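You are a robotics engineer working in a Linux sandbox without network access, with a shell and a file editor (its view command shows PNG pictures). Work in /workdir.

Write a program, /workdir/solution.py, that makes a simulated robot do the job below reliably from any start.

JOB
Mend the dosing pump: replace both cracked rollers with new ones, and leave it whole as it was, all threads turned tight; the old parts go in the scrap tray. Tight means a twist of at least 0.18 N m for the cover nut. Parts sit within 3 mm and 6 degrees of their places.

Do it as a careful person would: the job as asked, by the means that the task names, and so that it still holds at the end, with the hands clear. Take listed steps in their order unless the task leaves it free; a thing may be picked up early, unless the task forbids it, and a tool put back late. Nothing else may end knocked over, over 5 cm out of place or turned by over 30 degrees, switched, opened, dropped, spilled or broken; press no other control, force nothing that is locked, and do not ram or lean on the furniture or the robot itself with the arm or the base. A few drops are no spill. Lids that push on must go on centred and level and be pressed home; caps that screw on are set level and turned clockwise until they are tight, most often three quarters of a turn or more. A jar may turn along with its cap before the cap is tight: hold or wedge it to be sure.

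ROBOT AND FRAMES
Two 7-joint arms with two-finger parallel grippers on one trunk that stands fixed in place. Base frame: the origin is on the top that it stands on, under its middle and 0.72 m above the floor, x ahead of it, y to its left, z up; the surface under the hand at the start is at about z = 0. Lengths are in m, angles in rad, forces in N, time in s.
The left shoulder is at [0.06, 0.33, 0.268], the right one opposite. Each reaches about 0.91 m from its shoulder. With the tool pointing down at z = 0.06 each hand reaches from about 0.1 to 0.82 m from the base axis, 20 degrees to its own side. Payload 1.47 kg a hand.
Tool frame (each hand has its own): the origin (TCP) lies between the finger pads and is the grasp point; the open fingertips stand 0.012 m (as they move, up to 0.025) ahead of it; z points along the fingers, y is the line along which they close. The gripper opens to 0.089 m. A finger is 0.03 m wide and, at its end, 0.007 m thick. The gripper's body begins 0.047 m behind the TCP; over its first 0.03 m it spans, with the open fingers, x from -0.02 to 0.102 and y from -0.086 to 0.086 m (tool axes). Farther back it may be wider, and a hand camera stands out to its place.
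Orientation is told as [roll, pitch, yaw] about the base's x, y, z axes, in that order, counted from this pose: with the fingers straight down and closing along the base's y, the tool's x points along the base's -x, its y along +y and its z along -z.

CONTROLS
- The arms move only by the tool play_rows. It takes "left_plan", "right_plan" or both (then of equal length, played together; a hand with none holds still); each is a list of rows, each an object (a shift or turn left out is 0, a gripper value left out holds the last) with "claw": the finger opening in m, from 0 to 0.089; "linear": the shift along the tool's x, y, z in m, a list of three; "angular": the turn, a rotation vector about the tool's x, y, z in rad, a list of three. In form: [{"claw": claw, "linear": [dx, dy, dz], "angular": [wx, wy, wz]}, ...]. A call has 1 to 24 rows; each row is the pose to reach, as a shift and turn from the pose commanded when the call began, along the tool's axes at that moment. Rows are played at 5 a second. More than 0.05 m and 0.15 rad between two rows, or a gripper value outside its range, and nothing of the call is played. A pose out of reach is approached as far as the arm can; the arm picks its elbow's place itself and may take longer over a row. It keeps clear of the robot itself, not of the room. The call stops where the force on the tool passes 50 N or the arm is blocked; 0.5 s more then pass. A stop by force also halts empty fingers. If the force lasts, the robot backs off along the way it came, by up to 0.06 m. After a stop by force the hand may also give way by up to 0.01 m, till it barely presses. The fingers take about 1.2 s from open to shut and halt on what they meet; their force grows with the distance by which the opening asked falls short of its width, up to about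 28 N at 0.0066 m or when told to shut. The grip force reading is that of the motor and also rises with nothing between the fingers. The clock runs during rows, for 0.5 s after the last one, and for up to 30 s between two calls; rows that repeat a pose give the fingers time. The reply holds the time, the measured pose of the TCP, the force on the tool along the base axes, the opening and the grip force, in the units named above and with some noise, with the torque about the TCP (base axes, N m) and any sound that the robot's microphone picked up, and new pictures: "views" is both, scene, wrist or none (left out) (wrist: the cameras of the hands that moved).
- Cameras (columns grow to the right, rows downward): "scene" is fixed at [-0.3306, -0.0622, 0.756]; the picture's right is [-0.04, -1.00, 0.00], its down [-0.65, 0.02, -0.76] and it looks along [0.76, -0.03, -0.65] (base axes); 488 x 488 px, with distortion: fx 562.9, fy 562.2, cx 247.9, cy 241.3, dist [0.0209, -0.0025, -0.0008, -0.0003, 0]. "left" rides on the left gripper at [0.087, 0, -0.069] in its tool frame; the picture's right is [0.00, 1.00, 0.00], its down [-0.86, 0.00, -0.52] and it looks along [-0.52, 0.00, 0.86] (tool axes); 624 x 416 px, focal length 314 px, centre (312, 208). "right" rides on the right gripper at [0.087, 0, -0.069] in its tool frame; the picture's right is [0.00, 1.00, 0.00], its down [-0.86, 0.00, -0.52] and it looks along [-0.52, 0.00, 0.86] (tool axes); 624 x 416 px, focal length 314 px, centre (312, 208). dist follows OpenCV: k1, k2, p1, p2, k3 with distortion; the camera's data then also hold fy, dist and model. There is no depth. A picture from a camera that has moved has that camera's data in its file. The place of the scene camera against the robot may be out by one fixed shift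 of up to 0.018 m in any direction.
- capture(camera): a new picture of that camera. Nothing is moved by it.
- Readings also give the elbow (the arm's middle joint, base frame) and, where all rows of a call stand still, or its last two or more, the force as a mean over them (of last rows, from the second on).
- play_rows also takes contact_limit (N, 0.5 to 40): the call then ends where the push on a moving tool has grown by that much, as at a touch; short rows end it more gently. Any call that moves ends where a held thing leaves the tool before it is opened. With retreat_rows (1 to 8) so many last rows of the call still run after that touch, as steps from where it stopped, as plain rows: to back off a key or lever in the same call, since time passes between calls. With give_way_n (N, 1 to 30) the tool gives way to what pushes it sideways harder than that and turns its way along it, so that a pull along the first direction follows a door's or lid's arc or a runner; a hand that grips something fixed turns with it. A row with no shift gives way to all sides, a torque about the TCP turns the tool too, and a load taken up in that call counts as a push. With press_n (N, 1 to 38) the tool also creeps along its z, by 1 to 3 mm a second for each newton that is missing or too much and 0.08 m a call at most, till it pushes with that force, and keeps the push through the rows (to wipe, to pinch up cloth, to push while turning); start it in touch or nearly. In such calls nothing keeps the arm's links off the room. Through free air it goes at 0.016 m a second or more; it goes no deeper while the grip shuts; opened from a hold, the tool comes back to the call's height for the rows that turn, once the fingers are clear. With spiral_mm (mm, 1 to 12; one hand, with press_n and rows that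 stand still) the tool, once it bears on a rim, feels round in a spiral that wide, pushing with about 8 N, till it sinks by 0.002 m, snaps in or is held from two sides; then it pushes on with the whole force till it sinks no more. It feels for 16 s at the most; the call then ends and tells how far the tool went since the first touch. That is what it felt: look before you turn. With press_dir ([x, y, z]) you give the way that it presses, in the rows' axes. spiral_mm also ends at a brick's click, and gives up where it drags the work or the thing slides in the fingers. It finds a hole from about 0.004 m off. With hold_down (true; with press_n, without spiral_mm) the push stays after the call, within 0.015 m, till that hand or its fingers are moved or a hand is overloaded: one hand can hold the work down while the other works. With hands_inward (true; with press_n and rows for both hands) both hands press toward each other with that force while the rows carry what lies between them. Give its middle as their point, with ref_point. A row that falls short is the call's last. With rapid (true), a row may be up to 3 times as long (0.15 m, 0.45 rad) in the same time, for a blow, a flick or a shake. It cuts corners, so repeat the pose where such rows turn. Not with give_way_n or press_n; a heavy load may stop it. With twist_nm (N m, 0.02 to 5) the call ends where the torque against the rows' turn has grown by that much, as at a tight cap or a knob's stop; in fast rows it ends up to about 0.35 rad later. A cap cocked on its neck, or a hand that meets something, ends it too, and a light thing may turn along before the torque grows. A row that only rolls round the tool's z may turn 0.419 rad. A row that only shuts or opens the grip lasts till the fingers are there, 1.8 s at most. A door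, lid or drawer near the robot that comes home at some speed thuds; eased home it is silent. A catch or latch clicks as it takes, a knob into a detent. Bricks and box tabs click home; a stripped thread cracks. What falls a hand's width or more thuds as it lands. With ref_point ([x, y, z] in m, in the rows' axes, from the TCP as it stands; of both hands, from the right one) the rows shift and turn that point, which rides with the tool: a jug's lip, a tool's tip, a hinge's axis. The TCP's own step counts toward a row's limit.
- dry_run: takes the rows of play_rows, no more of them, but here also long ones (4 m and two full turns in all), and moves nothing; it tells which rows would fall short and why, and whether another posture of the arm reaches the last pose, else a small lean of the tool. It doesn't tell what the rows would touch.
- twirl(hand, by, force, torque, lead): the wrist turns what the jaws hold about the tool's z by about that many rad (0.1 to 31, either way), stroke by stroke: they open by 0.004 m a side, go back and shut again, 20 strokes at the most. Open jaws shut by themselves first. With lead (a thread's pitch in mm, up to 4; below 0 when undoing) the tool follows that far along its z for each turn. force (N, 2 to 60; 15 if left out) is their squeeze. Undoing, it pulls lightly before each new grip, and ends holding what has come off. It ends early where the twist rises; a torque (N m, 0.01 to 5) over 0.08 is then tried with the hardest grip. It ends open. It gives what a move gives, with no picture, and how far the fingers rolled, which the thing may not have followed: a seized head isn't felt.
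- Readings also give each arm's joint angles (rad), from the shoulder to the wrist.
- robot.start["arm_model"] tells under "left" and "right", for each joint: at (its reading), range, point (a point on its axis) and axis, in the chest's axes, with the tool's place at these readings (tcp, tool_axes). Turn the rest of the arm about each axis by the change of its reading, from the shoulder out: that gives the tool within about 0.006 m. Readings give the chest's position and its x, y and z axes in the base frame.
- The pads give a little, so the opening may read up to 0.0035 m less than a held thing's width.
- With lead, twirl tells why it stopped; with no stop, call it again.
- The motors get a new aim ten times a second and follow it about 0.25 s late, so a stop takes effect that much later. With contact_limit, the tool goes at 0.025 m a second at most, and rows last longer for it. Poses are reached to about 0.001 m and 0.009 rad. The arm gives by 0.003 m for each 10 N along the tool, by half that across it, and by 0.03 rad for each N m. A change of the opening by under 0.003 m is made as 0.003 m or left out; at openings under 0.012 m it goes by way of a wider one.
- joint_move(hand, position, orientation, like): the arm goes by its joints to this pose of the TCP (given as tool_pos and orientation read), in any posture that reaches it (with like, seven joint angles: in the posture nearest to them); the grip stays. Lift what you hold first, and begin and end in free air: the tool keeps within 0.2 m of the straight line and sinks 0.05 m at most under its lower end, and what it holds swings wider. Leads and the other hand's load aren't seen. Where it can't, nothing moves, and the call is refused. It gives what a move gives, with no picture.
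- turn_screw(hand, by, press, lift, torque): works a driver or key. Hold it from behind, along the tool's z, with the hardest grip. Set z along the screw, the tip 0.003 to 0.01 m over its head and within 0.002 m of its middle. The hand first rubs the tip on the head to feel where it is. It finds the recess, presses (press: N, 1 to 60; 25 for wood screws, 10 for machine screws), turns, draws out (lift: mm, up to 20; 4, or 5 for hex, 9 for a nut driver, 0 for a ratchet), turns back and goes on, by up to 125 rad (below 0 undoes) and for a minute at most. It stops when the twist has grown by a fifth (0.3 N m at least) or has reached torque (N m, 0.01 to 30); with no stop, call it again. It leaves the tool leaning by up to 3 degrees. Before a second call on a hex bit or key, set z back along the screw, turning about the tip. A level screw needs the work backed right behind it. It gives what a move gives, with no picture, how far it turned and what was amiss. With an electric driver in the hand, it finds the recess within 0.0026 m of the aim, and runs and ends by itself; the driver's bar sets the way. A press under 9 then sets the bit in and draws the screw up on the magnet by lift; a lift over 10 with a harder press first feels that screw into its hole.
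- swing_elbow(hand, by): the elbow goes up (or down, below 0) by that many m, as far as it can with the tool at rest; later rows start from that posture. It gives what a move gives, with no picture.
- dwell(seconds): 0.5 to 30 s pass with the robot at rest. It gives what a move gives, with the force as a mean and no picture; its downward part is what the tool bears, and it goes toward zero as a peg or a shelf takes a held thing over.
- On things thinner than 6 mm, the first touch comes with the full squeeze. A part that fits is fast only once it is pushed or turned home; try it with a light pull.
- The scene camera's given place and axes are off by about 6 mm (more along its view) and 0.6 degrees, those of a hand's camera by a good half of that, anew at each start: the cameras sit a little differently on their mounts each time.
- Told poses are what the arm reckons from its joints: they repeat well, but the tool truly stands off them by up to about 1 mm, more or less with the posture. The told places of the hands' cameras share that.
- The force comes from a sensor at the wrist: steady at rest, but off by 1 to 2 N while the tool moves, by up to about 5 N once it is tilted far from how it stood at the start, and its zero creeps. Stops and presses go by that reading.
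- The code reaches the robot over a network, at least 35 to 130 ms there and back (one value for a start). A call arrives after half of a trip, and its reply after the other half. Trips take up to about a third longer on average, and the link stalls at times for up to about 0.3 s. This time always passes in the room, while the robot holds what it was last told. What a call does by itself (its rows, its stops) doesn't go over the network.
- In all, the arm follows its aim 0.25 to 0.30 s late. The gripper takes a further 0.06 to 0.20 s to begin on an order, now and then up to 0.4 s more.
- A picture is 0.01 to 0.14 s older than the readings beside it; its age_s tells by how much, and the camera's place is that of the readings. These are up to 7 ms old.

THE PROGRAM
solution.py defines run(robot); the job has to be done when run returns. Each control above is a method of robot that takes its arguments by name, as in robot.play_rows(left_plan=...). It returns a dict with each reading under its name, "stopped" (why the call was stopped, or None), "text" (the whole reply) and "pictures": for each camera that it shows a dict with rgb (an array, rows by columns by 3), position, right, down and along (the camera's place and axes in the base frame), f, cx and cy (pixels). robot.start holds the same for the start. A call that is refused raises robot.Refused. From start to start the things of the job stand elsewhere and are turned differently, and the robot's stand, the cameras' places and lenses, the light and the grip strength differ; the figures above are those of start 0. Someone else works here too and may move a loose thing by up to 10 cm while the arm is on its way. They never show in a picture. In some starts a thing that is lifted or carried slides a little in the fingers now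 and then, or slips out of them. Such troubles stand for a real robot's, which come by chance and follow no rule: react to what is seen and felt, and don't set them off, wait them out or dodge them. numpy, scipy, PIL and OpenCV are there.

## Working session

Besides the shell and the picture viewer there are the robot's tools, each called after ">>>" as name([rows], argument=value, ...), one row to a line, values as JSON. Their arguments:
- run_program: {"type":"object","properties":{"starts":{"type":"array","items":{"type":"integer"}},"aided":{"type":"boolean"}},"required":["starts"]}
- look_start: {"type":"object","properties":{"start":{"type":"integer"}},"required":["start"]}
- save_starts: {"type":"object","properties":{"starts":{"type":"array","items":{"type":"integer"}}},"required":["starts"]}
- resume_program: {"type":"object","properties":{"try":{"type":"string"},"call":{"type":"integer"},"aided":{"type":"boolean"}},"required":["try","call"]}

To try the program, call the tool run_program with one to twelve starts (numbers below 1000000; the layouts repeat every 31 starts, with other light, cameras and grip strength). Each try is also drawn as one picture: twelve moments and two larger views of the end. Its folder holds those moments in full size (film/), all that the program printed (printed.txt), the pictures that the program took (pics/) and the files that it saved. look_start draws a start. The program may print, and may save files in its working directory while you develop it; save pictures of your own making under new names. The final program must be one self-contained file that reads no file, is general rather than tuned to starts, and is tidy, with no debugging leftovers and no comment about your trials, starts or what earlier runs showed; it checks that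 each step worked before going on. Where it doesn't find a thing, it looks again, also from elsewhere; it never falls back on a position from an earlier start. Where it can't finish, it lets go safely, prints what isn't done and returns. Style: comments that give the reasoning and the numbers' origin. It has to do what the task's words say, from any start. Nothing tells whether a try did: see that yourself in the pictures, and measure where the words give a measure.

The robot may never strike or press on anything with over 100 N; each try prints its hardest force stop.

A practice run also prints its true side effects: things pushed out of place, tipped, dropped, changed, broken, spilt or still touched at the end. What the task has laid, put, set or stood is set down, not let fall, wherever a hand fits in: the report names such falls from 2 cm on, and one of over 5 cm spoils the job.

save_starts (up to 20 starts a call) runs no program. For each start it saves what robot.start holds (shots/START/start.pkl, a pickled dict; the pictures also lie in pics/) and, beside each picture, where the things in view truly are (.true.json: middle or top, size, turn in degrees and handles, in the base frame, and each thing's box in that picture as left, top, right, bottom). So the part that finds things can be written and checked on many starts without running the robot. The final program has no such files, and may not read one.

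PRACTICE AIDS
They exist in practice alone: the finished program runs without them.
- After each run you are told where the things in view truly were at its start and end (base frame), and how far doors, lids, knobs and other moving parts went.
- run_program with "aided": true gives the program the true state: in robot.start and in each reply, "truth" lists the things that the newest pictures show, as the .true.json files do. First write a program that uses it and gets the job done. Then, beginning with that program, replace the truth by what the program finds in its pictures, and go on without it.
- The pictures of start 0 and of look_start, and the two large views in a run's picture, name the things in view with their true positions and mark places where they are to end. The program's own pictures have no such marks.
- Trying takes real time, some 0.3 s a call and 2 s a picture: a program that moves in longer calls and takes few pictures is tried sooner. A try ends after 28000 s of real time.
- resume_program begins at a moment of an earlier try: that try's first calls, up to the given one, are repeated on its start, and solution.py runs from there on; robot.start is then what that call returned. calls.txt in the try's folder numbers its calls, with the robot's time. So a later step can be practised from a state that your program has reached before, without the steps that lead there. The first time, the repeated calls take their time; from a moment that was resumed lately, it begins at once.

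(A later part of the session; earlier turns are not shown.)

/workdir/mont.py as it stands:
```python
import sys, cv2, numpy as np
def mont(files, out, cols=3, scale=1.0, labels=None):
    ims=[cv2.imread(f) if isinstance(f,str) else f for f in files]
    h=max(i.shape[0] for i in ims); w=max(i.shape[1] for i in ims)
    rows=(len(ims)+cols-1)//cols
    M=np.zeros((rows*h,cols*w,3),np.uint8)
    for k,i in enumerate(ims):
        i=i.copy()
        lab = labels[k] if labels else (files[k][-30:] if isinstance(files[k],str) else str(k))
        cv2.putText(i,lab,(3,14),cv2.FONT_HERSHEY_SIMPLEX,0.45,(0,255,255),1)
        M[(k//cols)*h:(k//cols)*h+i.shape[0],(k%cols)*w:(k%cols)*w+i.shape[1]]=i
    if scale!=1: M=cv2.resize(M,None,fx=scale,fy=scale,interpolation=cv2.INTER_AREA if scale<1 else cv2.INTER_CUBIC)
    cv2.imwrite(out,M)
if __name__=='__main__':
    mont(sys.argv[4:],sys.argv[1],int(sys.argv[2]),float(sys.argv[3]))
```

```bash
cd /workdir; cut -c1-420 runs/006_start2/printed.txt | head -14; head -40 runs/006_start2/calls.txt | tail -26; du -sh runs/006_start2
```

```text
 t=202.8 p [0.3499, 0.0802, 0.2003] o [-0.004, 0.0, 0.005] F [0.1, 0.3, -0.3] T [-0.05, 0.0, -0.01] w 0.0259 gf 27.6 q [-0.84, -1.119, 1.169, 2.307, 0.979, 1.538, 3.06] stop None ["left joints allow a turn about the tool's z of: [6.283, 0.0]"]
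 t=204.5 p [0.3496, 0.0803, 0.0501] o [0.005, 0.0, -0.004] F [0.1, 0.4, -0.6] T [-0.09, 0.01, -0.02] w 0.0259 gf 28.1 q [-0.906, -1.182, 1.576, 2.445, 1.312, 1.272, 2.971] stop None ["left joints allow a turn about the tool's z of: [6.283, 0.0]"]
touch t=206.4 p [0.3505, 0.0798, 0.0332] o [0.005, 0.002, -0.006] F [-0.1, 0.3, 0.3] T [-0.06, -0.01, 0.0] w 0.0259 gf 28.2 q [-0.93, -1.122, 1.646, 2.445, 1.319, 1.185, 2.971] stop stopped in row 7 (left hand): the force on the tool changed by as much as was asked; the commanded pose now lies on the row's line, as far along as the tool got ["left joints allow a turn about the tool's z of: [6.283, 0.0]", "stopped in 
 t=207.6 p [0.3505, 0.0798, 0.0332] o [0.005, 0.002, -0.006] F [0.0, 0.5, -0.1] T [-0.08, -0.02, 0.0] w 0.0451 gf 0.0 q [-0.93, -1.124, 1.646, 2.445, 1.319, 1.185, 2.971] stop None ["left joints allow a turn about the tool's z of: [6.283, 0.0]"]
 t=209.2 p [0.3487, 0.0811, 0.2002] o [0.002, -0.005, 0.005] F [0.2, 0.3, 0.0] T [-0.07, 0.02, -0.01] w 0.0451 gf 0.1 q [-0.831, -1.121, 1.166, 2.311, 0.976, 1.534, 3.063] stop None ["left joints allow a turn about the tool's z of: [6.283, 0.0]"]
 t=209.9 p [0.342, 0.0561, 0.2002] o [0.004, -0.005, 0.003] F [0.2, 0.2, 0.0] T [-0.04, 0.01, -0.01] w 0.0451 gf 0.0 q [-0.878, -1.257, 1.169, 2.257, 1.07, 1.658, 3.065] stop None ["left hand out of reach, approached as far as the arm can: row 1 (row 1: the arm would meet the robot's body; short by 0.008 m and 0.0 rad)", "left joints allow a turn about the tool's z of: [6.283, 0.0]"]
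 t=210.8 p [0.3421, 0.0563, 0.2003] o [0.002, -0.004, 0.005] F [0.2, 0.4, 0.0] T [-0.06, 0.01, -0.01] w 0.0451 gf 0.1 q [-0.878, -1.255, 1.169, 2.257, 1.07, 1.658, 3.065] stop None ["left hand out of reach, approached as far as the arm can: row 1 (row 1: the arm would meet the robot's body; short by 0.014 m and 0.0 rad)", "left joints allow a turn about the tool's z of: [6.283, 0.0]"]
twirl t=213.4 p [0.3421, 0.0563, 0.2002] o [0.002, -0.004, 0.005] F [0.2, 0.4, 0.0] T [-0.06, 0.01, -0.01] w 0.0 gf 23.2 q [-0.878, -1.255, 1.169, 2.257, 1.07, 1.658, 3.065] stop the jaws are shut, and hold nothing ['fingers rolled: 0.0', 'strokes: 0', 'stopped: the jaws are shut, and hold nothing']
 t=214.2 p [0.3422, 0.0562, 0.2023] o [0.002, -0.004, 0.005] F [0.2, 0.2, -0.1] T [-0.04, 0.02, -0.01] w 0.0 gf 22.8 q [-0.88, -1.253, 1.164, 2.253, 1.066, 1.662, 3.065] stop None ["left hand out of reach, approached as far as the arm can: row 1 (row 1: the arm would meet the robot's body; short by 0.015 m and 0.0 rad)", "left joints allow a turn about the tool's z of: [6.283, 0.0]"]
 t=214.9 p [0.3422, 0.0562, 0.2023] o [0.002, -0.004, 0.005] F [0.1, 0.3, -0.1] T [-0.05, 0.0, -0.01] w 0.0 gf 22.6 q [-0.88, -1.253, 1.164, 2.253, 1.066, 1.662, 3.065] stop None ["left hand out of reach, approached as far as the arm can: row 1 (row 1: the arm would meet the robot's body; short by 0.019 m and 0.0 rad)", "left joints allow a turn about the tool's z of: [6.283, 0.0]"]
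 t=215.7 p [0.3422, 0.0562, 0.2023] o [0.002, -0.004, 0.005] F [0.3, 0.3, -0.2] T [-0.05, 0.02, -0.01] w 0.0 gf 22.8 q [-0.88, -1.253, 1.164, 2.253, 1.066, 1.662, 3.065] stop None ["left hand out of reach, approached as far as the arm can: row 1 (row 1: the arm would meet the robot's body; short by 0.031 m and 0.0 rad)", "left joints allow a turn about the tool's z of: [6.283, 0.0]"]
touch t=233.6 p [0.3462, 0.0388, 0.1116] o [0.002, -0.004, 0.005] F [0.3, 0.4, -0.1] T [-0.07, 0.03, -0.01] w 0.0 gf 22.6 q [-0.885, -1.314, 1.395, 2.318, 1.264, 1.52, 3.07] stop None ["left hand out of reach, approached as far as the arm can: row 1 (row 1: the arm would meet the robot's body; short by 0.004 m and 0.0 rad)", "left joints allow a turn about the tool's z of: [6.283, 0.0]"]
 t=235.1 p [0.3463, 0.0388, 0.1116] o [0.001, -0.004, -0.002] F [0.4, 0.3, -0.1] T [-0.06, 0.04, 0.0] w 0.0448 gf 0.2 q [-0.887, -1.325, 1.391, 2.318, 1.269, 1.529, 3.061] stop None ["left joints allow a turn about the tool's z of: [6.283, 0.0]"]
 t=235.9 p [0.3463, 0.0388, 0.1116] o [0.001, -0.004, -0.002] F [0.4, 0.4, -0.1] T [-0.08, 0.04, 0.0] w 0.0448 gf 0.0 q [-0.887, -1.325, 1.391, 2.318, 1.269, 1.529, 3.061] stop None ["left hand out of reach, approached as far as the arm can: row 1 (row 1: the arm would meet the robot's body; short by 0.03 m and 0.0 rad)", "left joints allow a turn about the tool's z of: [6.283, 0.0]"]
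15 199.6 s play_rows
16 202.8 s play_rows
17 204.5 s play_rows
18 206.4 s play_rows
19 207.6 s play_rows
20 209.2 s play_rows
21 209.9 s play_rows
22 210.0 s capture
23 210.8 s play_rows
24 213.4 s twirl
25 214.2 s play_rows
26 214.9 s play_rows
27 215.7 s play_rows
28 216.7 s play_rows
29 217.6 s play_rows
30 218.6 s play_rows
31 219.6 s play_rows
32 220.9 s play_rows
33 221.9 s play_rows
34 223.4 s play_rows
35 224.5 s play_rows
36 225.8 s play_rows
37 226.8 s play_rows
38 228.0 s play_rows
39 228.9 s play_rows
40 229.9 s play_rows
7.7M	runs/006_start2
```

```bash
cd /workdir && rm -rf runs/006_start2/pics && cat > dev/guard.py <<'EOF'

# ---- practice only: hard limits on a try ----
import time as _time
class _Abort(BaseException): pass
class _Guard:
    def __init__(s,robot,calls,secs):
        s._r=robot; s._n=0; s._calls=calls; s._end=_time.time()+secs; s.start=robot.start; s.Refused=robot.Refused
    def __getattr__(s,k):
        f=getattr(s._r,k)
        def g(*a,**kw):
            s._n+=1
            if s._n>s._calls or _time.time()>s._end: raise _Abort()
            return f(*a,**kw)
        return g
_run=run
def run(robot):
    import signal
    def _al(*a): raise _Abort()
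    try:
        signal.signal(signal.SIGALRM,_al); signal.alarm(GUARD_S+120)
    except Exception as e: print('no alarm',e)
    t=_time.time()
    try: _run(_Guard(robot,GUARD_N,GUARD_S))
    except _Abort: print('GUARD ABORT')
    print('wall %.0f s'%(_time.time()-t))
EOF
cat > dev/lib0.py <<'EOF'
import numpy as np, cv2, pickle
from scipy.spatial.transform import Rotation as Rot
GUARD_N,GUARD_S=250,900
R0=np.diag([-1.,1.,-1.])
def ori2R(o): return Rot.from_euler('xyz',o).as_matrix()@R0
def R2ori(R): return Rot.from_matrix(R@R0).as_euler('xyz')
def Rdown(yaw,pitch=0,roll=0): return ori2R([roll,pitch,yaw])
def wrap(a): return (a+np.pi)%(2*np.pi)-np.pi
class Short(Exception): pass
class Arm:
    def __init__(s,robot,side):
        s.r=robot; s.side=side; s.last=robot.start; s.sg=1 if side=='left' else -1
        s.sh=np.array([0.06,0.33*s.sg])
    def upd(s,rep):
        s.last=rep; return rep
    @property
    def p(s): return np.array(s.last[s.side+'_tool_pos'],float)
    @property
    def R(s): return ori2R(s.last[s.side+'_orientation'])
    def g(s,k): return s.last[s.side+'_'+k]
    def az(s,p): return np.arctan2(p[1]-s.sh[1],p[0]-s.sh[0])
    def show(s,tag=''):
        L=s.last
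        print(tag,'t=%.0f'%L['t'],'p',s.g('tool_pos'),'o',s.g('orientation'),'F',s.g('contact_force'),'T',s.g('ft_torque'),'w',s.g('grip_width'),'gf',s.g('grasp_force'),'q7',s.g('joint angles')[6],(L['stopped'] or '')[:70], [l[:150] for l in L['text'].split('\n') if not l.startswith(('left_','right_','chest','t:','stopped')) and 'joints allow' not in l] or '')
    def rows(s,rows,**kw):
        return s.upd(s.r.play_rows(**{s.side+'_plan':rows},**kw))
    def move(s,p=None,yaw=None,pitch=0,roll=0,claw=None,step=0.035,astep=0.14,hold=0,**kw):
        p0=s.p; o0=np.array(s.g('orientation'))
        p=p0 if p is None else np.array(p,float)
        if yaw is None: o1=o0.copy()
        else:
            q7=s.g('joint angles')[6]*s.sg
            rel0=q7+wrap(o0[2]-s.az(p0)-np.pi-q7)
            rel1=wrap(yaw-s.az(p)-np.pi)
            o1=np.array([roll,pitch,o0[2]+rel1-rel0+s.az(p)-s.az(p0)])
        n=max(1,int(np.ceil(max(np.linalg.norm(p-p0)/step,np.linalg.norm(o1-o0)/astep))))
        way=[(p0+(p-p0)*(i+1)/n,ori2R(o0+(o1-o0)*(i+1)/n)) for i in range(n)]
        way+=[way[-1]]*hold
        for k in range(0,len(way),20):
            pc,Rc=s.p,s.R
            rows=[{'linear':list(Rc.T@(a-pc)),'angular':list(Rot.from_matrix(Rc.T@b).as_rotvec())} for a,b in way[k:k+20]]
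            if claw is not None:
                for r in rows: r['claw']=claw
            rep=s.rows(rows,**kw)
            if 'out of reach' in rep['text']: s.show('SHORT'); raise Short()
            if rep['stopped']: break
        return rep
    def grip(s,w,n=1,**kw):
        return s.rows([{'claw':w}]*n,**kw)
    def snap(s,name=None):
        rep=s.r.capture(camera=s.side)
        pic=rep['pictures'][s.side]
        if name: pickle.dump({'pic':pic,'truth':rep.get('truth'),'p':s.p,'R':s.R,'w':s.g('grip_width')},open(name+'.pkl','wb'))
        s.truth=rep.get('truth')
        return pic
def tr(T,names):
    for t in (T if isinstance(T,list) else T['things']):
        if t['name'] in names: print('   ',t['name'],t.get('centre'),t.get('yaw'),t.get('tilt'))
EOF
cat > dev/e2.py <<'EOF'
def run(robot):
    A=Arm(robot,'left'); B=Arm(robot,'right')
    A.move([0.35,0.08,0.2],0); A.show()
    A.move([0.35,0.08,0.05],0)
    A.move([0.35,0.08,0.02],step=0.004,contact_limit=3); A.show('touch')
    A.grip(0.045)
    A.move([0.35,0.08,0.2],0)
    A.move([0.262,-0.212,0.2],0); A.show(); A.snap('a0')
    A.move([0.262,-0.212,0.137],0,step=0.015); A.show()
    for k in range(3):
        A.upd(robot.twirl(hand='left',by=-30,force=30,lead=-1.0)); A.show('twirl')
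        if A.g('grip_width')<0.028: break
    A.move(A.p+[0,0,0.05],step=0.02)
    A.move([0.35,0.02,0.2],0); A.show()
    A.move([0.35,0.02,0.05],0)
    A.move([0.35,0.02,0.02],step=0.004,contact_limit=3); A.show('touch')
    A.grip(0.045)
    A.move([0.35,0.02,0.2],0)
    A.move([0.262,-0.15,0.2],0); A.snap('a1')
    A.move([0.262,-0.15,0.137],0,step=0.015,claw=0.035); A.show(); A.snap('a2')
    A.grip(0.0); A.show('grip'); 
    A.move([0.262,-0.15,0.16],step=0.004); A.show(); A.snap('a3')
    A.move([0.262,-0.15,0.24],step=0.01,hold=3); A.show(); A.snap('a4');tr(A.truth,['cover nut','pump cover'])
EOF
cat dev/lib0.py dev/e2.py dev/guard.py > solution.py
```

```text
(no output)
```

>>> resume_program(try="runs/005_start2", call=15, aided=true)

```text
start 2: the program ran to its end; ended at 424 s after 28 calls; force stops 0; side effects: dp cover is still touched; picture: runs/007_start2/film.png
truly, at the start (base frame, m): pump tube middle [0.26, -0.15, 0.063], turned -90.0 degrees; roller middle [0.179, -0.009, 0.015], turned 63.0 degrees; roller middle [0.24, 0.106, 0.015], turned -109.0 degrees; rotor bar middle [0.272, -0.15, 0.082], turned -90.0 degrees; pump cover middle [0.262, -0.15, 0.088], turned -90.0 degrees; rotor cap middle [0.272, -0.15, 0.094], turned -90.0 degrees; cover nut middle [0.262, -0.088, 0.118], turned -90.0 degrees; cover nut middle [0.262, -0.212, 0.118], turned -90.0 degrees; cracked roller middle [0.272, -0.171, 0.065], turned -90.0 degrees; scrap top [0.255, 0.24, 0.007], turned -90.0 degrees; leaflet middle [0.553, -0.011, 0.133], turned -87.0 degrees; scrap screen middle [0.348, -0.442, 0.017], turned 1.0 degrees; scrap tray middle [0.255, 0.24, 0.018], turned -90.0 degrees
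truly, at the end (base frame, m): pump tube middle [0.26, -0.15, 0.063], turned -90.0 degrees; roller middle [0.179, -0.009, 0.015], turned 63.0 degrees; roller middle [0.24, 0.106, 0.015], turned -109.0 degrees; rotor bar middle [0.272, -0.15, 0.082], turned -90.0 degrees; pump cover middle [0.261, -0.149, 0.191], turned -90.0 degrees; rotor cap middle [0.272, -0.15, 0.094], turned -90.0 degrees; cover nut middle [0.348, 0.08, 0.012], turned 90.0 degrees; cover nut middle [0.35, 0.02, 0.012], turned 89.0 degrees; cracked roller middle [0.272, -0.129, 0.065], turned -90.0 degrees; cracked roller middle [0.272, -0.171, 0.065], turned -90.0 degrees; scrap top [0.255, 0.24, 0.007], turned -90.0 degrees; scrap screen middle [0.348, -0.442, 0.017], turned 1.0 degrees; scrap screen middle [0.35, -0.603, 0.017], turned -1.0 degrees; rinse arm middle [0.257, -0.565, 0.014], turned -90.0 degrees; leaflet middle [0.553, -0.011, 0.133], turned -87.0 degrees
 t=207 p [0.3507, 0.0796, 0.1988] o [0.004, 0.0, -0.002] F [-0.2, 0.3, -0.4] T [-0.05, -0.04, 0.0] w 0.0259 gf 28.1 q7 -2.416  
touch t=211 p [0.3498, 0.0798, 0.0335] o [-0.003, 0.004, 0.0] F [-0.1, 0.9, 0.8] T [-0.04, 0.03, 0.0] w 0.0259 gf 27.5 q7 -2.447 stopped in row 6 (left hand): the force on the tool changed by as much 
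 t=216 p [0.2611, -0.2125, 0.1981] o [0.006, -0.002, -0.005] F [0.4, 0.2, -0.3] T [-0.04, 0.03, -0.01] w 0.0451 gf 0.1 q7 -1.859  
 t=218 p [0.2623, -0.2114, 0.1364] o [0.0, 0.002, 0.0] F [0.4, 0.6, -0.3] T [-0.09, 0.02, -0.01] w 0.0451 gf 0.1 q7 -1.861  
twirl t=287 p [0.2618, -0.212, 0.1406] o [-0.005, -0.004, -1.047] F [0.4, 0.4, -0.3] T [-0.07, 0.05, -0.02] w 0.0392 gf 0.1 q7 3.06  ['fingers rolled: -17.802', 'strokes: 6']
twirl t=351 p [0.2616, -0.2122, 0.1427] o [0.007, -0.007, -1.046] F [0.5, 0.2, -0.1] T [-0.04, 0.06, -0.01] w 0.0392 gf 0.0 q7 3.06  ['fingers rolled: -12.566', 'strokes: 5']
twirl t=396 p [0.2618, -0.2116, 0.1486] o [0.0, -0.007, -1.039] F [0.7, 0.5, -0.1] T [-0.08, 0.08, -0.01] w 0.0259 gf 27.7 q7 3.063 it has come off its thread and is still held ['fingers rolled: -9.425', 'strokes: 4']
 t=406 p [0.3505, 0.0197, 0.2005] o [0.003, 0.005, 0.007] F [0.7, 0.3, -0.1] T [-0.05, 0.08, 0.0] w 0.0259 gf 28.2 q7 -2.229  
touch t=410 p [0.3498, 0.0195, 0.0318] o [-0.002, -0.002, 0.0] F [0.6, 0.5, 0.6] T [-0.1, 0.07, -0.01] w 0.0259 gf 27.9 q7 -2.562 stopped in row 7 (left hand): the force on the tool changed by as much 
 t=417 p [0.263, -0.15, 0.1369] o [-0.002, 0.005, -0.002] F [0.5, 0.4, 0.1] T [-0.06, 0.06, -0.01] w 0.0352 gf 0.0 q7 -2.114  
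grip t=419 p [0.2629, -0.1501, 0.1371] o [-0.002, 0.005, -0.002] F [0.0, 0.6, 0.4] T [-0.12, -0.03, -0.03] w 0.012 gf 28.1 q7 -2.114  
 t=420 p [0.2613, -0.1504, 0.16] o [-0.002, 0.005, -0.002] F [0.6, 0.4, -1.8] T [-0.06, 0.08, -0.02] w 0.012 gf 27.8 q7 -2.091  
 t=424 p [0.262, -0.1496, 0.2398] o [-0.002, 0.005, -0.002] F [0.5, 0.5, -1.9] T [-0.08, 0.06, -0.02] w 0.012 gf 28.2 q7 -2.044  
    pump cover [0.261, -0.149, 0.191] -90.0 0
    cover nut [0.348, 0.08, 0.012] 90.0 0
    cover nut [0.35, 0.02, 0.012] 89.0 0
wall 151 s
```

```bash
cd /workdir && cat > show.py <<'EOF'
import pickle,cv2,numpy as np,sys
from mont import mont
def P(run,n): return pickle.load(open(f'{run}/{n}.pkl','rb'))
def L(run,n): return cv2.cvtColor(P(run,n)['pic']['rgb'],cv2.COLOR_RGB2BGR)
if __name__=='__main__':
    run=sys.argv[1]
    mont([L(run,n) for n in sys.argv[4:]],'v/a.png',int(sys.argv[2]),float(sys.argv[3]),labels=sys.argv[4:])
EOF
python3 show.py runs/007_start2 2 1.3 a1 a2 a3 a4; tail -2 runs/007_start2/calls.txt
```

```text
42 423.5 s play_rows
43 423.6 s capture
```

View /workdir/v/a.png

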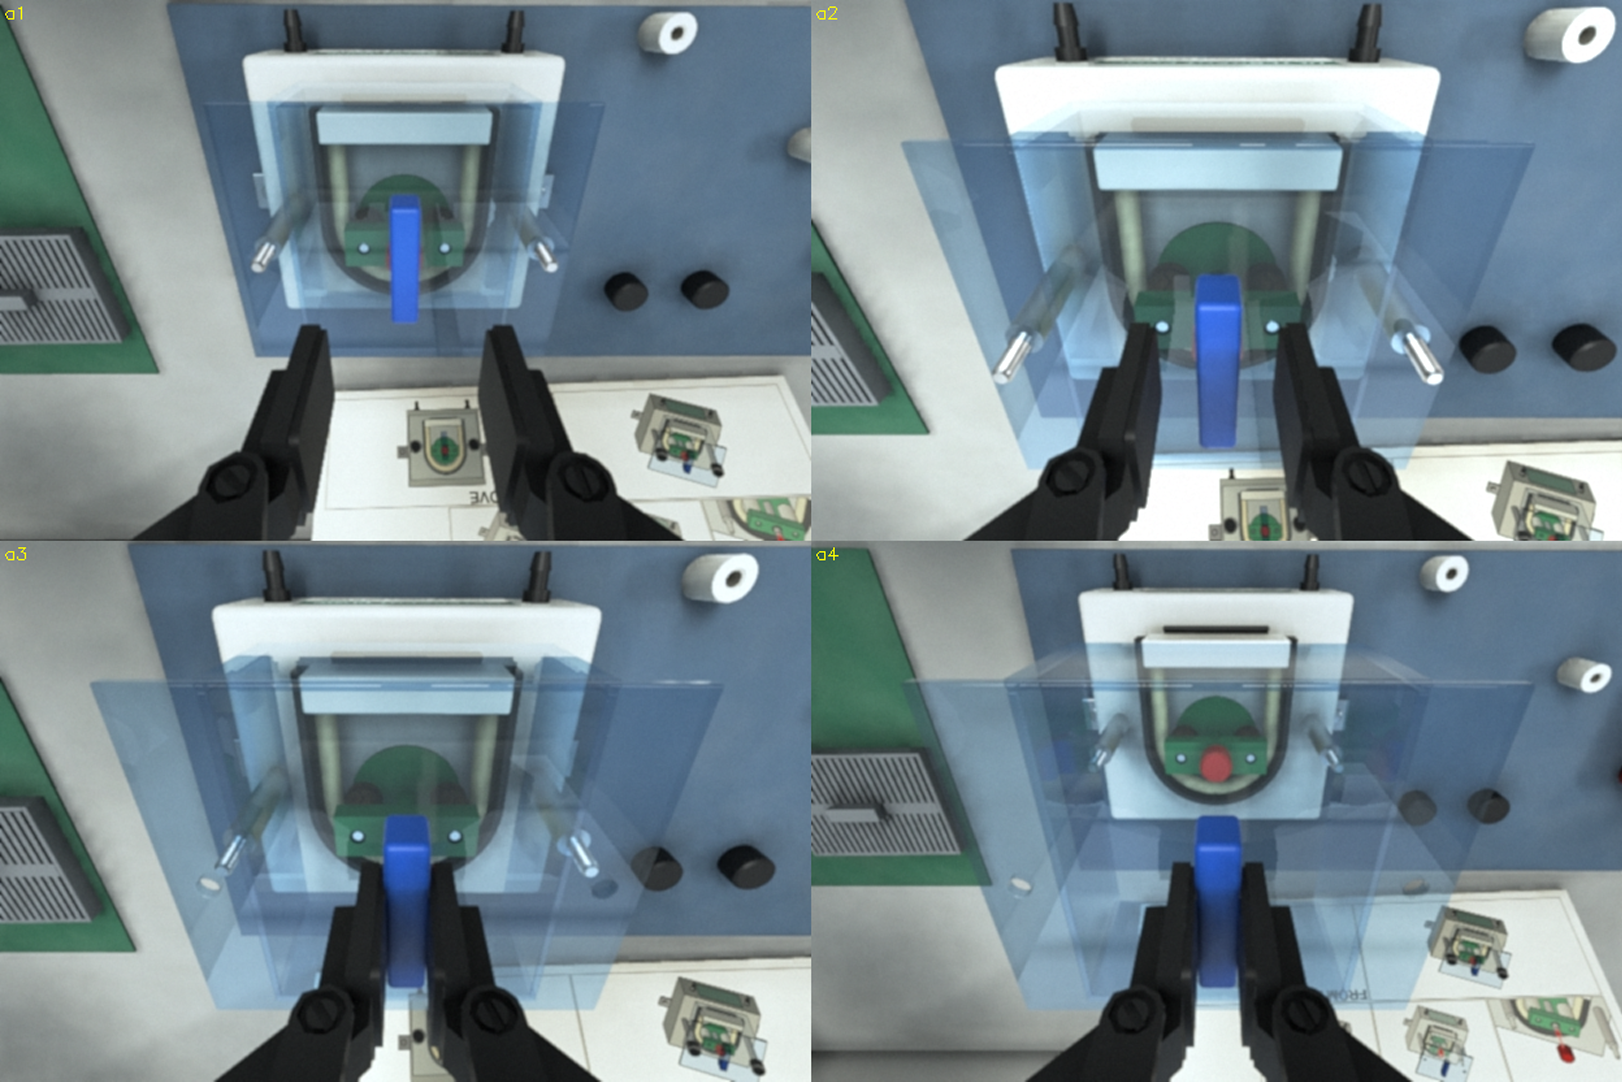

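```bash
cd /workdir && cat > dev/e2.py <<'EOF'
def run(robot):
    A=Arm(robot,'left'); B=Arm(robot,'right')
    A.move([0.36,0.1,0.24],0)
    A.move([0.42,0.31,0.24],0.5); A.show()
    A.move([0.42,0.31,0.10],0.5)
    A.move([0.42,0.31,0.07],step=0.004,contact_limit=4); A.show('touch')
    A.grip(0.045)
    A.move([0.42,0.31,0.22],0.5);A.snap('c0'); tr(A.truth,['pump cover'])
    A.move([0.36,0.1,0.24],0,claw=0.089)
    A.move([0.28,-0.15,0.15],0); A.show(); A.snap('b0')
    A.move([0.272,-0.15,0.17],np.pi/2); A.show(); A.snap('b1')
    A.move([0.272,-0.12,0.135],np.pi/2); A.show(); A.snap('b2')
    A.move([0.272,-0.15,0.17],np.pi/2);
    A.move([0.272,-0.15,0.17],np.pi); A.show(); A.snap('b3')
    A.move([0.272,-0.15,0.17],np.pi/2,claw=0.035)
    A.move([0.272,-0.15,0.115],np.pi/2,step=0.01,contact_limit=5); A.show(); A.snap('b4')
    A.grip(0.0); A.show('grip')
    for k in range(10):
        A.move(A.p+[0,0,0.0012],hold=2); A.show('pull')
    A.move(A.p+[0,0,0.03],step=0.005);A.show(); A.snap('b5'); tr(A.truth,['rotor cap','rotor bar'])
EOF
cat dev/lib0.py dev/e2.py dev/guard.py > solution.py
```

```text
(no output)
```

>>> resume_program(try="runs/007_start2", call=43, aided=true)

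```text
start 2: the program ran to its end; ended at 467 s after 33 calls; force stops 0; side effects: dp cap is still touched; picture: runs/008_start2/film.png
truly, at the start (base frame, m): pump tube middle [0.26, -0.15, 0.063], turned -90.0 degrees; roller middle [0.179, -0.009, 0.015], turned 63.0 degrees; roller middle [0.24, 0.106, 0.015], turned -109.0 degrees; rotor bar middle [0.272, -0.15, 0.082], turned -90.0 degrees; pump cover middle [0.262, -0.15, 0.088], turned -90.0 degrees; rotor cap middle [0.272, -0.15, 0.094], turned -90.0 degrees; cover nut middle [0.262, -0.088, 0.118], turned -90.0 degrees; cover nut middle [0.262, -0.212, 0.118], turned -90.0 degrees; cracked roller middle [0.272, -0.171, 0.065], turned -90.0 degrees; scrap top [0.255, 0.24, 0.007], turned -90.0 degrees; leaflet middle [0.553, -0.011, 0.133], turned -87.0 degrees; scrap screen middle [0.348, -0.442, 0.017], turned 1.0 degrees; scrap tray middle [0.255, 0.24, 0.018], turned -90.0 degrees
truly, at the end (base frame, m): pump tube middle [0.26, -0.15, 0.063], turned -90.0 degrees; roller middle [0.179, -0.009, 0.015], turned 63.0 degrees; roller middle [0.24, 0.106, 0.015], turned -109.0 degrees; rotor bar middle [0.272, -0.15, 0.082], turned -90.0 degrees; pump cover middle [0.422, 0.31, 0.04], turned -61.0 degrees; rotor cap middle [0.272, -0.151, 0.137], turned -90.0 degrees; cover nut middle [0.348, 0.08, 0.012], turned 90.0 degrees; cover nut middle [0.35, 0.02, 0.012], turned 89.0 degrees; cracked roller middle [0.272, -0.129, 0.065], turned -90.0 degrees; cracked roller middle [0.272, -0.171, 0.065], turned -90.0 degrees; scrap top [0.255, 0.24, 0.007], turned -90.0 degrees; leaflet middle [0.553, -0.011, 0.133], turned -87.0 degrees; scrap screen middle [0.348, -0.442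, 0.017], turned 1.0 degrees; scrap screen middle [0.35, -0.603, 0.017], turned -1.0 degrees; rinse arm middle [0.257, -0.565, 0.014], turned -90.0 degrees; scrap tray middle [0.255, 0.24, 0.018], turned -90.0 degrees
T [-0.05, 0.04, -0.01] w 0.012 gf 27.6 q7 -2.189 stopped in row 5 (left hand): the force on the tool changed by as much 
    pump cover [0.422, 0.31, 0.04] -61.0 2
 t=438 p [0.2809, -0.1499, 0.15] o [-0.002, -0.003, 0.003] F [1.0, 0.3, 0.2] T [-0.06, 0.1, -0.01] w 0.0888 gf 0.0 q7 -2.152  
 t=441 p [0.2706, -0.1495, 0.1703] o [-0.002, 0.004, 1.565] F [0.5, 0.4, 0.0] T [-0.07, 0.06, -0.02] w 0.0888 gf 0.1 q7 -0.627  
 t=442 p [0.2722, -0.1192, 0.1353] o [0.005, -0.002, 1.574] F [1.0, 0.5, 0.0] T [-0.08, 0.11, -0.01] w 0.0888 gf 0.0 q7 -0.642  
 t=446 p [0.2718, -0.1503, 0.17] o [0.001, 0.005, -3.14] F [0.6, 0.8, -0.2] T [-0.12, 0.09, -0.01] w 0.0888 gf 0.1 q7 0.812  
 t=452 p [0.2712, -0.1503, 0.1138] o [-0.002, 0.0, 1.572] F [0.7, 0.3, 0.0] T [-0.06, 0.09, -0.02] w 0.0352 gf 0.2 q7 -0.684  
grip t=453 p [0.2716, -0.1501, 0.114] o [-0.002, 0.0, 1.572] F [0.7, 0.4, 0.2] T [-0.06, 0.08, -0.03] w 0.0176 gf 28.1 q7 -0.684  
pull t=454 p [0.2716, -0.1501, 0.114] o [-0.002, 0.0, 1.572] F [1.6, -1.4, -5.4] T [-0.09, 0.06, -0.02] w 0.0176 gf 27.7 q7 -0.684  
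pull t=456 p [0.2719, -0.1506, 0.1173] o [-0.002, 0.002, 1.572] F [0.4, 0.5, -0.1] T [-0.06, 0.04, -0.02] w 0.0176 gf 27.9 q7 -0.681  ['heard: pop']
pull t=457 p [0.2718, -0.1504, 0.1182] o [-0.002, 0.0, 1.572] F [0.7, 0.3, -0.3] T [-0.05, 0.09, -0.02] w 0.0176 gf 27.4 q7 -0.679  
pull t=458 p [0.2719, -0.1505, 0.1192] o [-0.002, 0.0, 1.572] F [0.6, 0.4, -0.3] T [-0.06, 0.08, -0.02] w 0.0176 gf 28.0 q7 -0.679  
pull t=459 p [0.2719, -0.1503, 0.1201] o [-0.002, 0.0, 1.572] F [0.8, 0.3, -0.1] T [-0.06, 0.11, -0.02] w 0.0176 gf 27.8 q7 -0.677  
pull t=460 p [0.272, -0.1507, 0.1222] o [-0.002, 0.0, 1.572] F [0.7, 0.2, -0.1] T [-0.05, 0.09, -0.01] w 0.0176 gf 27.5 q7 -0.675  
pull t=461 p [0.272, -0.1505, 0.1231] o [-0.002, 0.0, 1.572] F [0.8, 0.2, -0.3] T [-0.04, 0.1, -0.01] w 0.0176 gf 27.8 q7 -0.674  
pull t=462 p [0.2718, -0.1509, 0.1241] o [-0.002, 0.0, 1.572] F [0.7, 0.4, -0.2] T [-0.07, 0.09, -0.01] w 0.0176 gf 28.2 q7 -0.672  
pull t=464 p [0.272, -0.1506, 0.1248] o [-0.002, 0.0, 1.572] F [0.6, 0.4, -0.2] T [-0.07, 0.07, -0.01] w 0.0176 gf 27.8 q7 -0.67  
pull t=465 p [0.2718, -0.1506, 0.1268] o [-0.002, 0.0, 1.572] F [0.8, 0.2, -0.1] T [-0.05, 0.1, -0.02] w 0.0176 gf 27.8 q7 -0.668  
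 t=467 p [0.2721, -0.1507, 0.1566] o [-0.002, 0.0, 1.572] F [0.7, 0.5, -0.1] T [-0.1, 0.09, -0.01] w 0.0176 gf 27.7 q7 -0.632  
    rotor bar [0.272, -0.15, 0.082] -90.0 0
    rotor cap [0.272, -0.151, 0.137] -90.0 0
wall 32 s
```

```bash
cd /workdir && python3 show.py runs/008_start2 2 1.3 b0 b1 b2 b3 b4 b5; tail -2 runs/008_start2/calls.txt
```

```text
75 466.7 s play_rows
76 466.8 s capture
```

View /workdir/v/a.png

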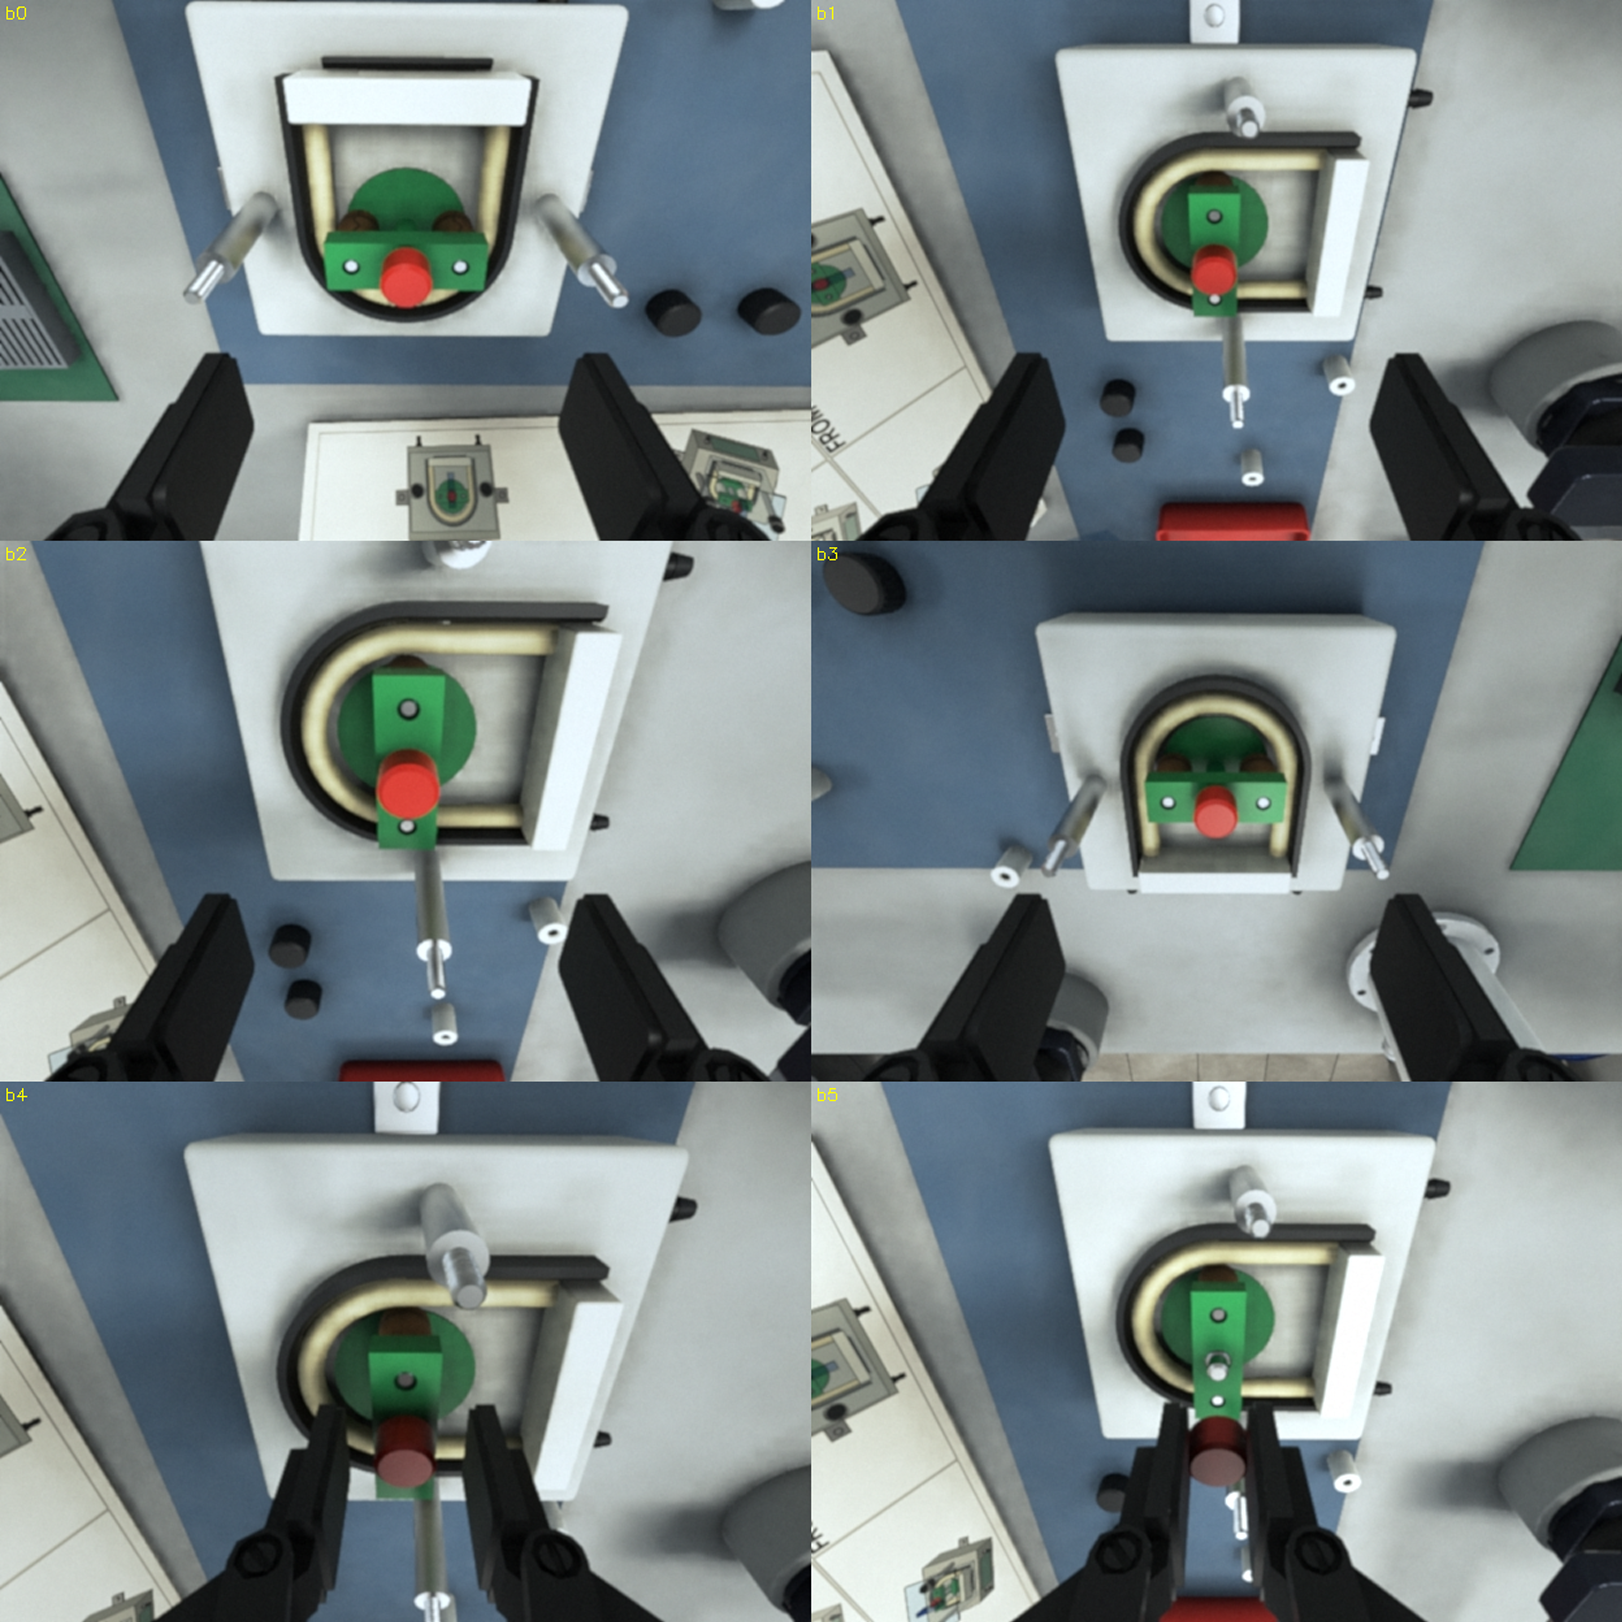

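```bash
cd /workdir && cat > dev/e2.py <<'EOF'
def down(A,x,y,yaw,z,zs=0.19):
    A.move([x,y,zs],yaw)
    A.move([x,y,z+0.012],yaw)
    A.move([x,y,z-0.006],step=0.003,contact_limit=3); A.show('touch')
    A.grip(A.g('grip_width')+0.012)
    A.move([x,y,zs],yaw)
def run(robot):
    A=Arm(robot,'left'); B=Arm(robot,'right'); Y=np.pi/2
    A.move([0.272,-0.15,0.19],Y)
    down(A,0.40,0.14,0,0.03)
    A.move([0.272,-0.15,0.19],0); A.move([0.28,-0.15,0.15],0); A.snap('d0'); A.move([0.272,-0.15,0.19],Y,claw=0.035)
    A.move([0.272,-0.15,0.102],Y,step=0.01,contact_limit=5); A.show()
    A.grip(0.0); A.show('grip')
    A.move([0.272,-0.15,0.13],step=0.003); A.show(); A.snap('d1'); tr(A.truth,['rotor bar'])
    A.move([0.272,-0.15,0.19],Y)
    down(A,0.29,0.06,Y,0.027)
    A.move([0.272,-0.15,0.19],0); A.move([0.28,-0.15,0.15],0); A.snap('d2'); A.move([0.272,-0.15,0.19],Y,claw=0.03)
    A.move([0.272,-0.13,0.14],Y); A.snap('d3')
    for y in (-0.1295,-0.1705):
        A.move([0.272,y,0.12],Y,claw=0.03)
        A.move([0.272,y,0.075],Y,step=0.004,contact_limit=3); A.show('floor')
        A.move(A.p+[0,0,0.003]); 
        A.grip(0.0); A.show('grip')
        A.move([0.272,y,0.13],step=0.003); A.show(); A.snap('d4'); tr(A.truth,['cracked roller'])
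        A.move([0.272,y,0.19],Y)
        down(A,0.255,0.24+(y+0.15),Y,0.04)
    A.move([0.272,-0.15,0.19],0); A.move([0.28,-0.15,0.15],0); A.snap('d5'); A.move([0.272,-0.15,0.19],Y,claw=0.03)
    A.move([0.272,-0.13,0.14],Y); A.snap('d6');A.move([0.272,-0.15,0.19],Y)
EOF
cat dev/lib0.py dev/e2.py dev/guard.py > solution.py
```

```text
(no output)
```

>>> resume_program(try="runs/008_start2", call=76, aided=true)

```text
start 2: the program ran to its end; ended at 560 s after 57 calls; force stops 0; side effects: none; picture: runs/009_start2/film.png
truly, at the start (base frame, m): pump tube middle [0.26, -0.15, 0.063], turned -90.0 degrees; roller middle [0.179, -0.009, 0.015], turned 63.0 degrees; roller middle [0.24, 0.106, 0.015], turned -109.0 degrees; rotor bar middle [0.272, -0.15, 0.082], turned -90.0 degrees; pump cover middle [0.262, -0.15, 0.088], turned -90.0 degrees; rotor cap middle [0.272, -0.15, 0.094], turned -90.0 degrees; cover nut middle [0.262, -0.088, 0.118], turned -90.0 degrees; cover nut middle [0.262, -0.212, 0.118], turned -90.0 degrees; cracked roller middle [0.272, -0.171, 0.065], turned -90.0 degrees; scrap top [0.255, 0.24, 0.007], turned -90.0 degrees; leaflet middle [0.553, -0.011, 0.133], turned -87.0 degrees; scrap screen middle [0.348, -0.442, 0.017], turned 1.0 degrees; scrap tray middle [0.255, 0.24, 0.018], turned -90.0 degrees
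truly, at the end (base frame, m): pump tube middle [0.26, -0.15, 0.063], turned -90.0 degrees; roller middle [0.179, -0.009, 0.015], turned 63.0 degrees; roller middle [0.24, 0.106, 0.015], turned -109.0 degrees; rotor bar middle [0.29, 0.06, 0.008], turned -90.0 degrees; pump cover middle [0.422, 0.31, 0.04], turned -61.0 degrees; rotor cap middle [0.401, 0.14, 0.01], turned 180.0 degrees; cover nut middle [0.348, 0.08, 0.012], turned 90.0 degrees; cover nut middle [0.35, 0.02, 0.012], turned 89.0 degrees; cracked roller middle [0.256, 0.26, 0.019], turned -90.0 degrees; cracked roller middle [0.256, 0.219, 0.019], turned -90.0 degrees; scrap top [0.255, 0.24, 0.007], turned -90.0 degrees; scrap screen middle [0.348, -0.442, 0.017], turned 1.0 degrees; leaflet middle [0.553, -0.011, 0.133], turned -87.0 degrees; scrap screen middle [0.35, -0.603, 0.017], turned -1.0 degrees; rinse arm middle [0.257, -0.565, 0.014], turned -90.0 degrees; scrap tray middle [0.255, 0.24, 0.018], turned -90.0 degrees
touch t=474 p [0.4002, 0.1396, 0.0287] o [-0.002, -0.002, -0.002] F [0.7, 0.2, 0.3] T [-0.05, 0.09, -0.01] w 0.0176 gf 27.8 q7 -2.138 stopped in row 7 (left hand): the force on the tool changed by as much 
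 t=488 p [0.2715, -0.1496, 0.1011] o [0.0, -0.004, 1.569] F [0.7, 0.4, 0.1] T [-0.09, 0.09, -0.02] w 0.0347 gf 0.2 q7 -0.902  
grip t=489 p [0.2714, -0.1497, 0.101] o [0.0, -0.004, 1.567] F [0.8, 0.4, 0.1] T [-0.07, 0.1, -0.02] w 0.02 gf 27.6 q7 -0.902  
 t=492 p [0.2717, -0.1499, 0.1303] o [0.0, -0.004, 1.567] F [0.6, 0.4, -0.3] T [-0.08, 0.08, -0.02] w 0.02 gf 27.6 q7 -0.866  
    rotor bar [0.272, -0.15, 0.112] -90.0 0
touch t=498 p [0.2899, 0.0604, 0.0283] o [-0.002, -0.002, 1.569] F [0.9, 0.2, 0.3] T [-0.07, 0.1, -0.01] w 0.02 gf 28.0 q7 -1.335 stopped in row 5 (left hand): the force on the tool changed by as much 
floor t=512 p [0.2717, -0.1293, 0.0862] o [0.004, 0.0, 1.571] F [0.4, 0.5, 1.1] T [-0.05, 0.12, -0.01] w 0.0291 gf 0.0 q7 -1.012 stopped in row 11 (left hand): the force on the tool changed by as muc 
grip t=514 p [0.2716, -0.129, 0.0896] o [-0.003, 0.007, 1.571] F [0.8, 0.3, 0.1] T [-0.05, 0.11, -0.02] w 0.0179 gf 28.6 q7 -1.011  
 t=518 p [0.2724, -0.1304, 0.1291] o [-0.002, 0.005, 1.571] F [0.8, 0.5, -0.1] T [-0.08, 0.12, -0.02] w 0.0179 gf 27.5 q7 -0.962  
    cracked roller [0.272, -0.131, 0.105] -90.0 0
    cracked roller [0.272, -0.171, 0.065] -90.0 0
touch t=526 p [0.2554, 0.2601, 0.043] o [0.0, 0.003, 1.573] F [0.6, 0.7, 1.0] T [-0.09, 0.08, -0.01] w 0.0179 gf 28.0 q7 -2.094 stopped in row 5 (left hand): the force on the tool changed by as much 
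floor t=535 p [0.2732, -0.1704, 0.0864] o [0.007, -0.004, 1.572] F [-0.3, 1.8, 1.1] T [-0.06, 0.12, -0.01] w 0.0296 gf 0.1 q7 -1.042 stopped in row 11 (left hand): the force on the tool changed by as muc 
grip t=538 p [0.2724, -0.1707, 0.0883] o [0.002, 0.004, 1.573] F [-1.6, 0.3, 0.3] T [-0.08, 0.19, -0.02] w 0.0179 gf 27.9 q7 -1.042  
 t=541 p [0.2725, -0.1708, 0.1303] o [-0.002, 0.003, 1.573] F [0.9, 0.3, 0.0] T [-0.06, 0.11, -0.03] w 0.0179 gf 27.8 q7 -1.014  
    cracked roller [0.256, 0.26, 0.019] -90.0 0
    cracked roller [0.273, -0.171, 0.107] -90.0 0
touch t=548 p [0.2554, 0.2194, 0.0416] o [0.002, -0.002, 1.569] F [0.4, 0.4, 1.1] T [-0.05, 0.07, -0.03] w 0.0179 gf 28.0 q7 -1.841 stopped in row 5 (left hand): the force on the tool changed by as much 
wall 68 s
```

```bash
cd /workdir && python3 show.py runs/009_start2 2 1.3 d0 d1 d2 d4 d5 d6; tail -2 runs/009_start2/calls.txt
```

```text
132 558.7 s capture
133 559.7 s play_rows
```

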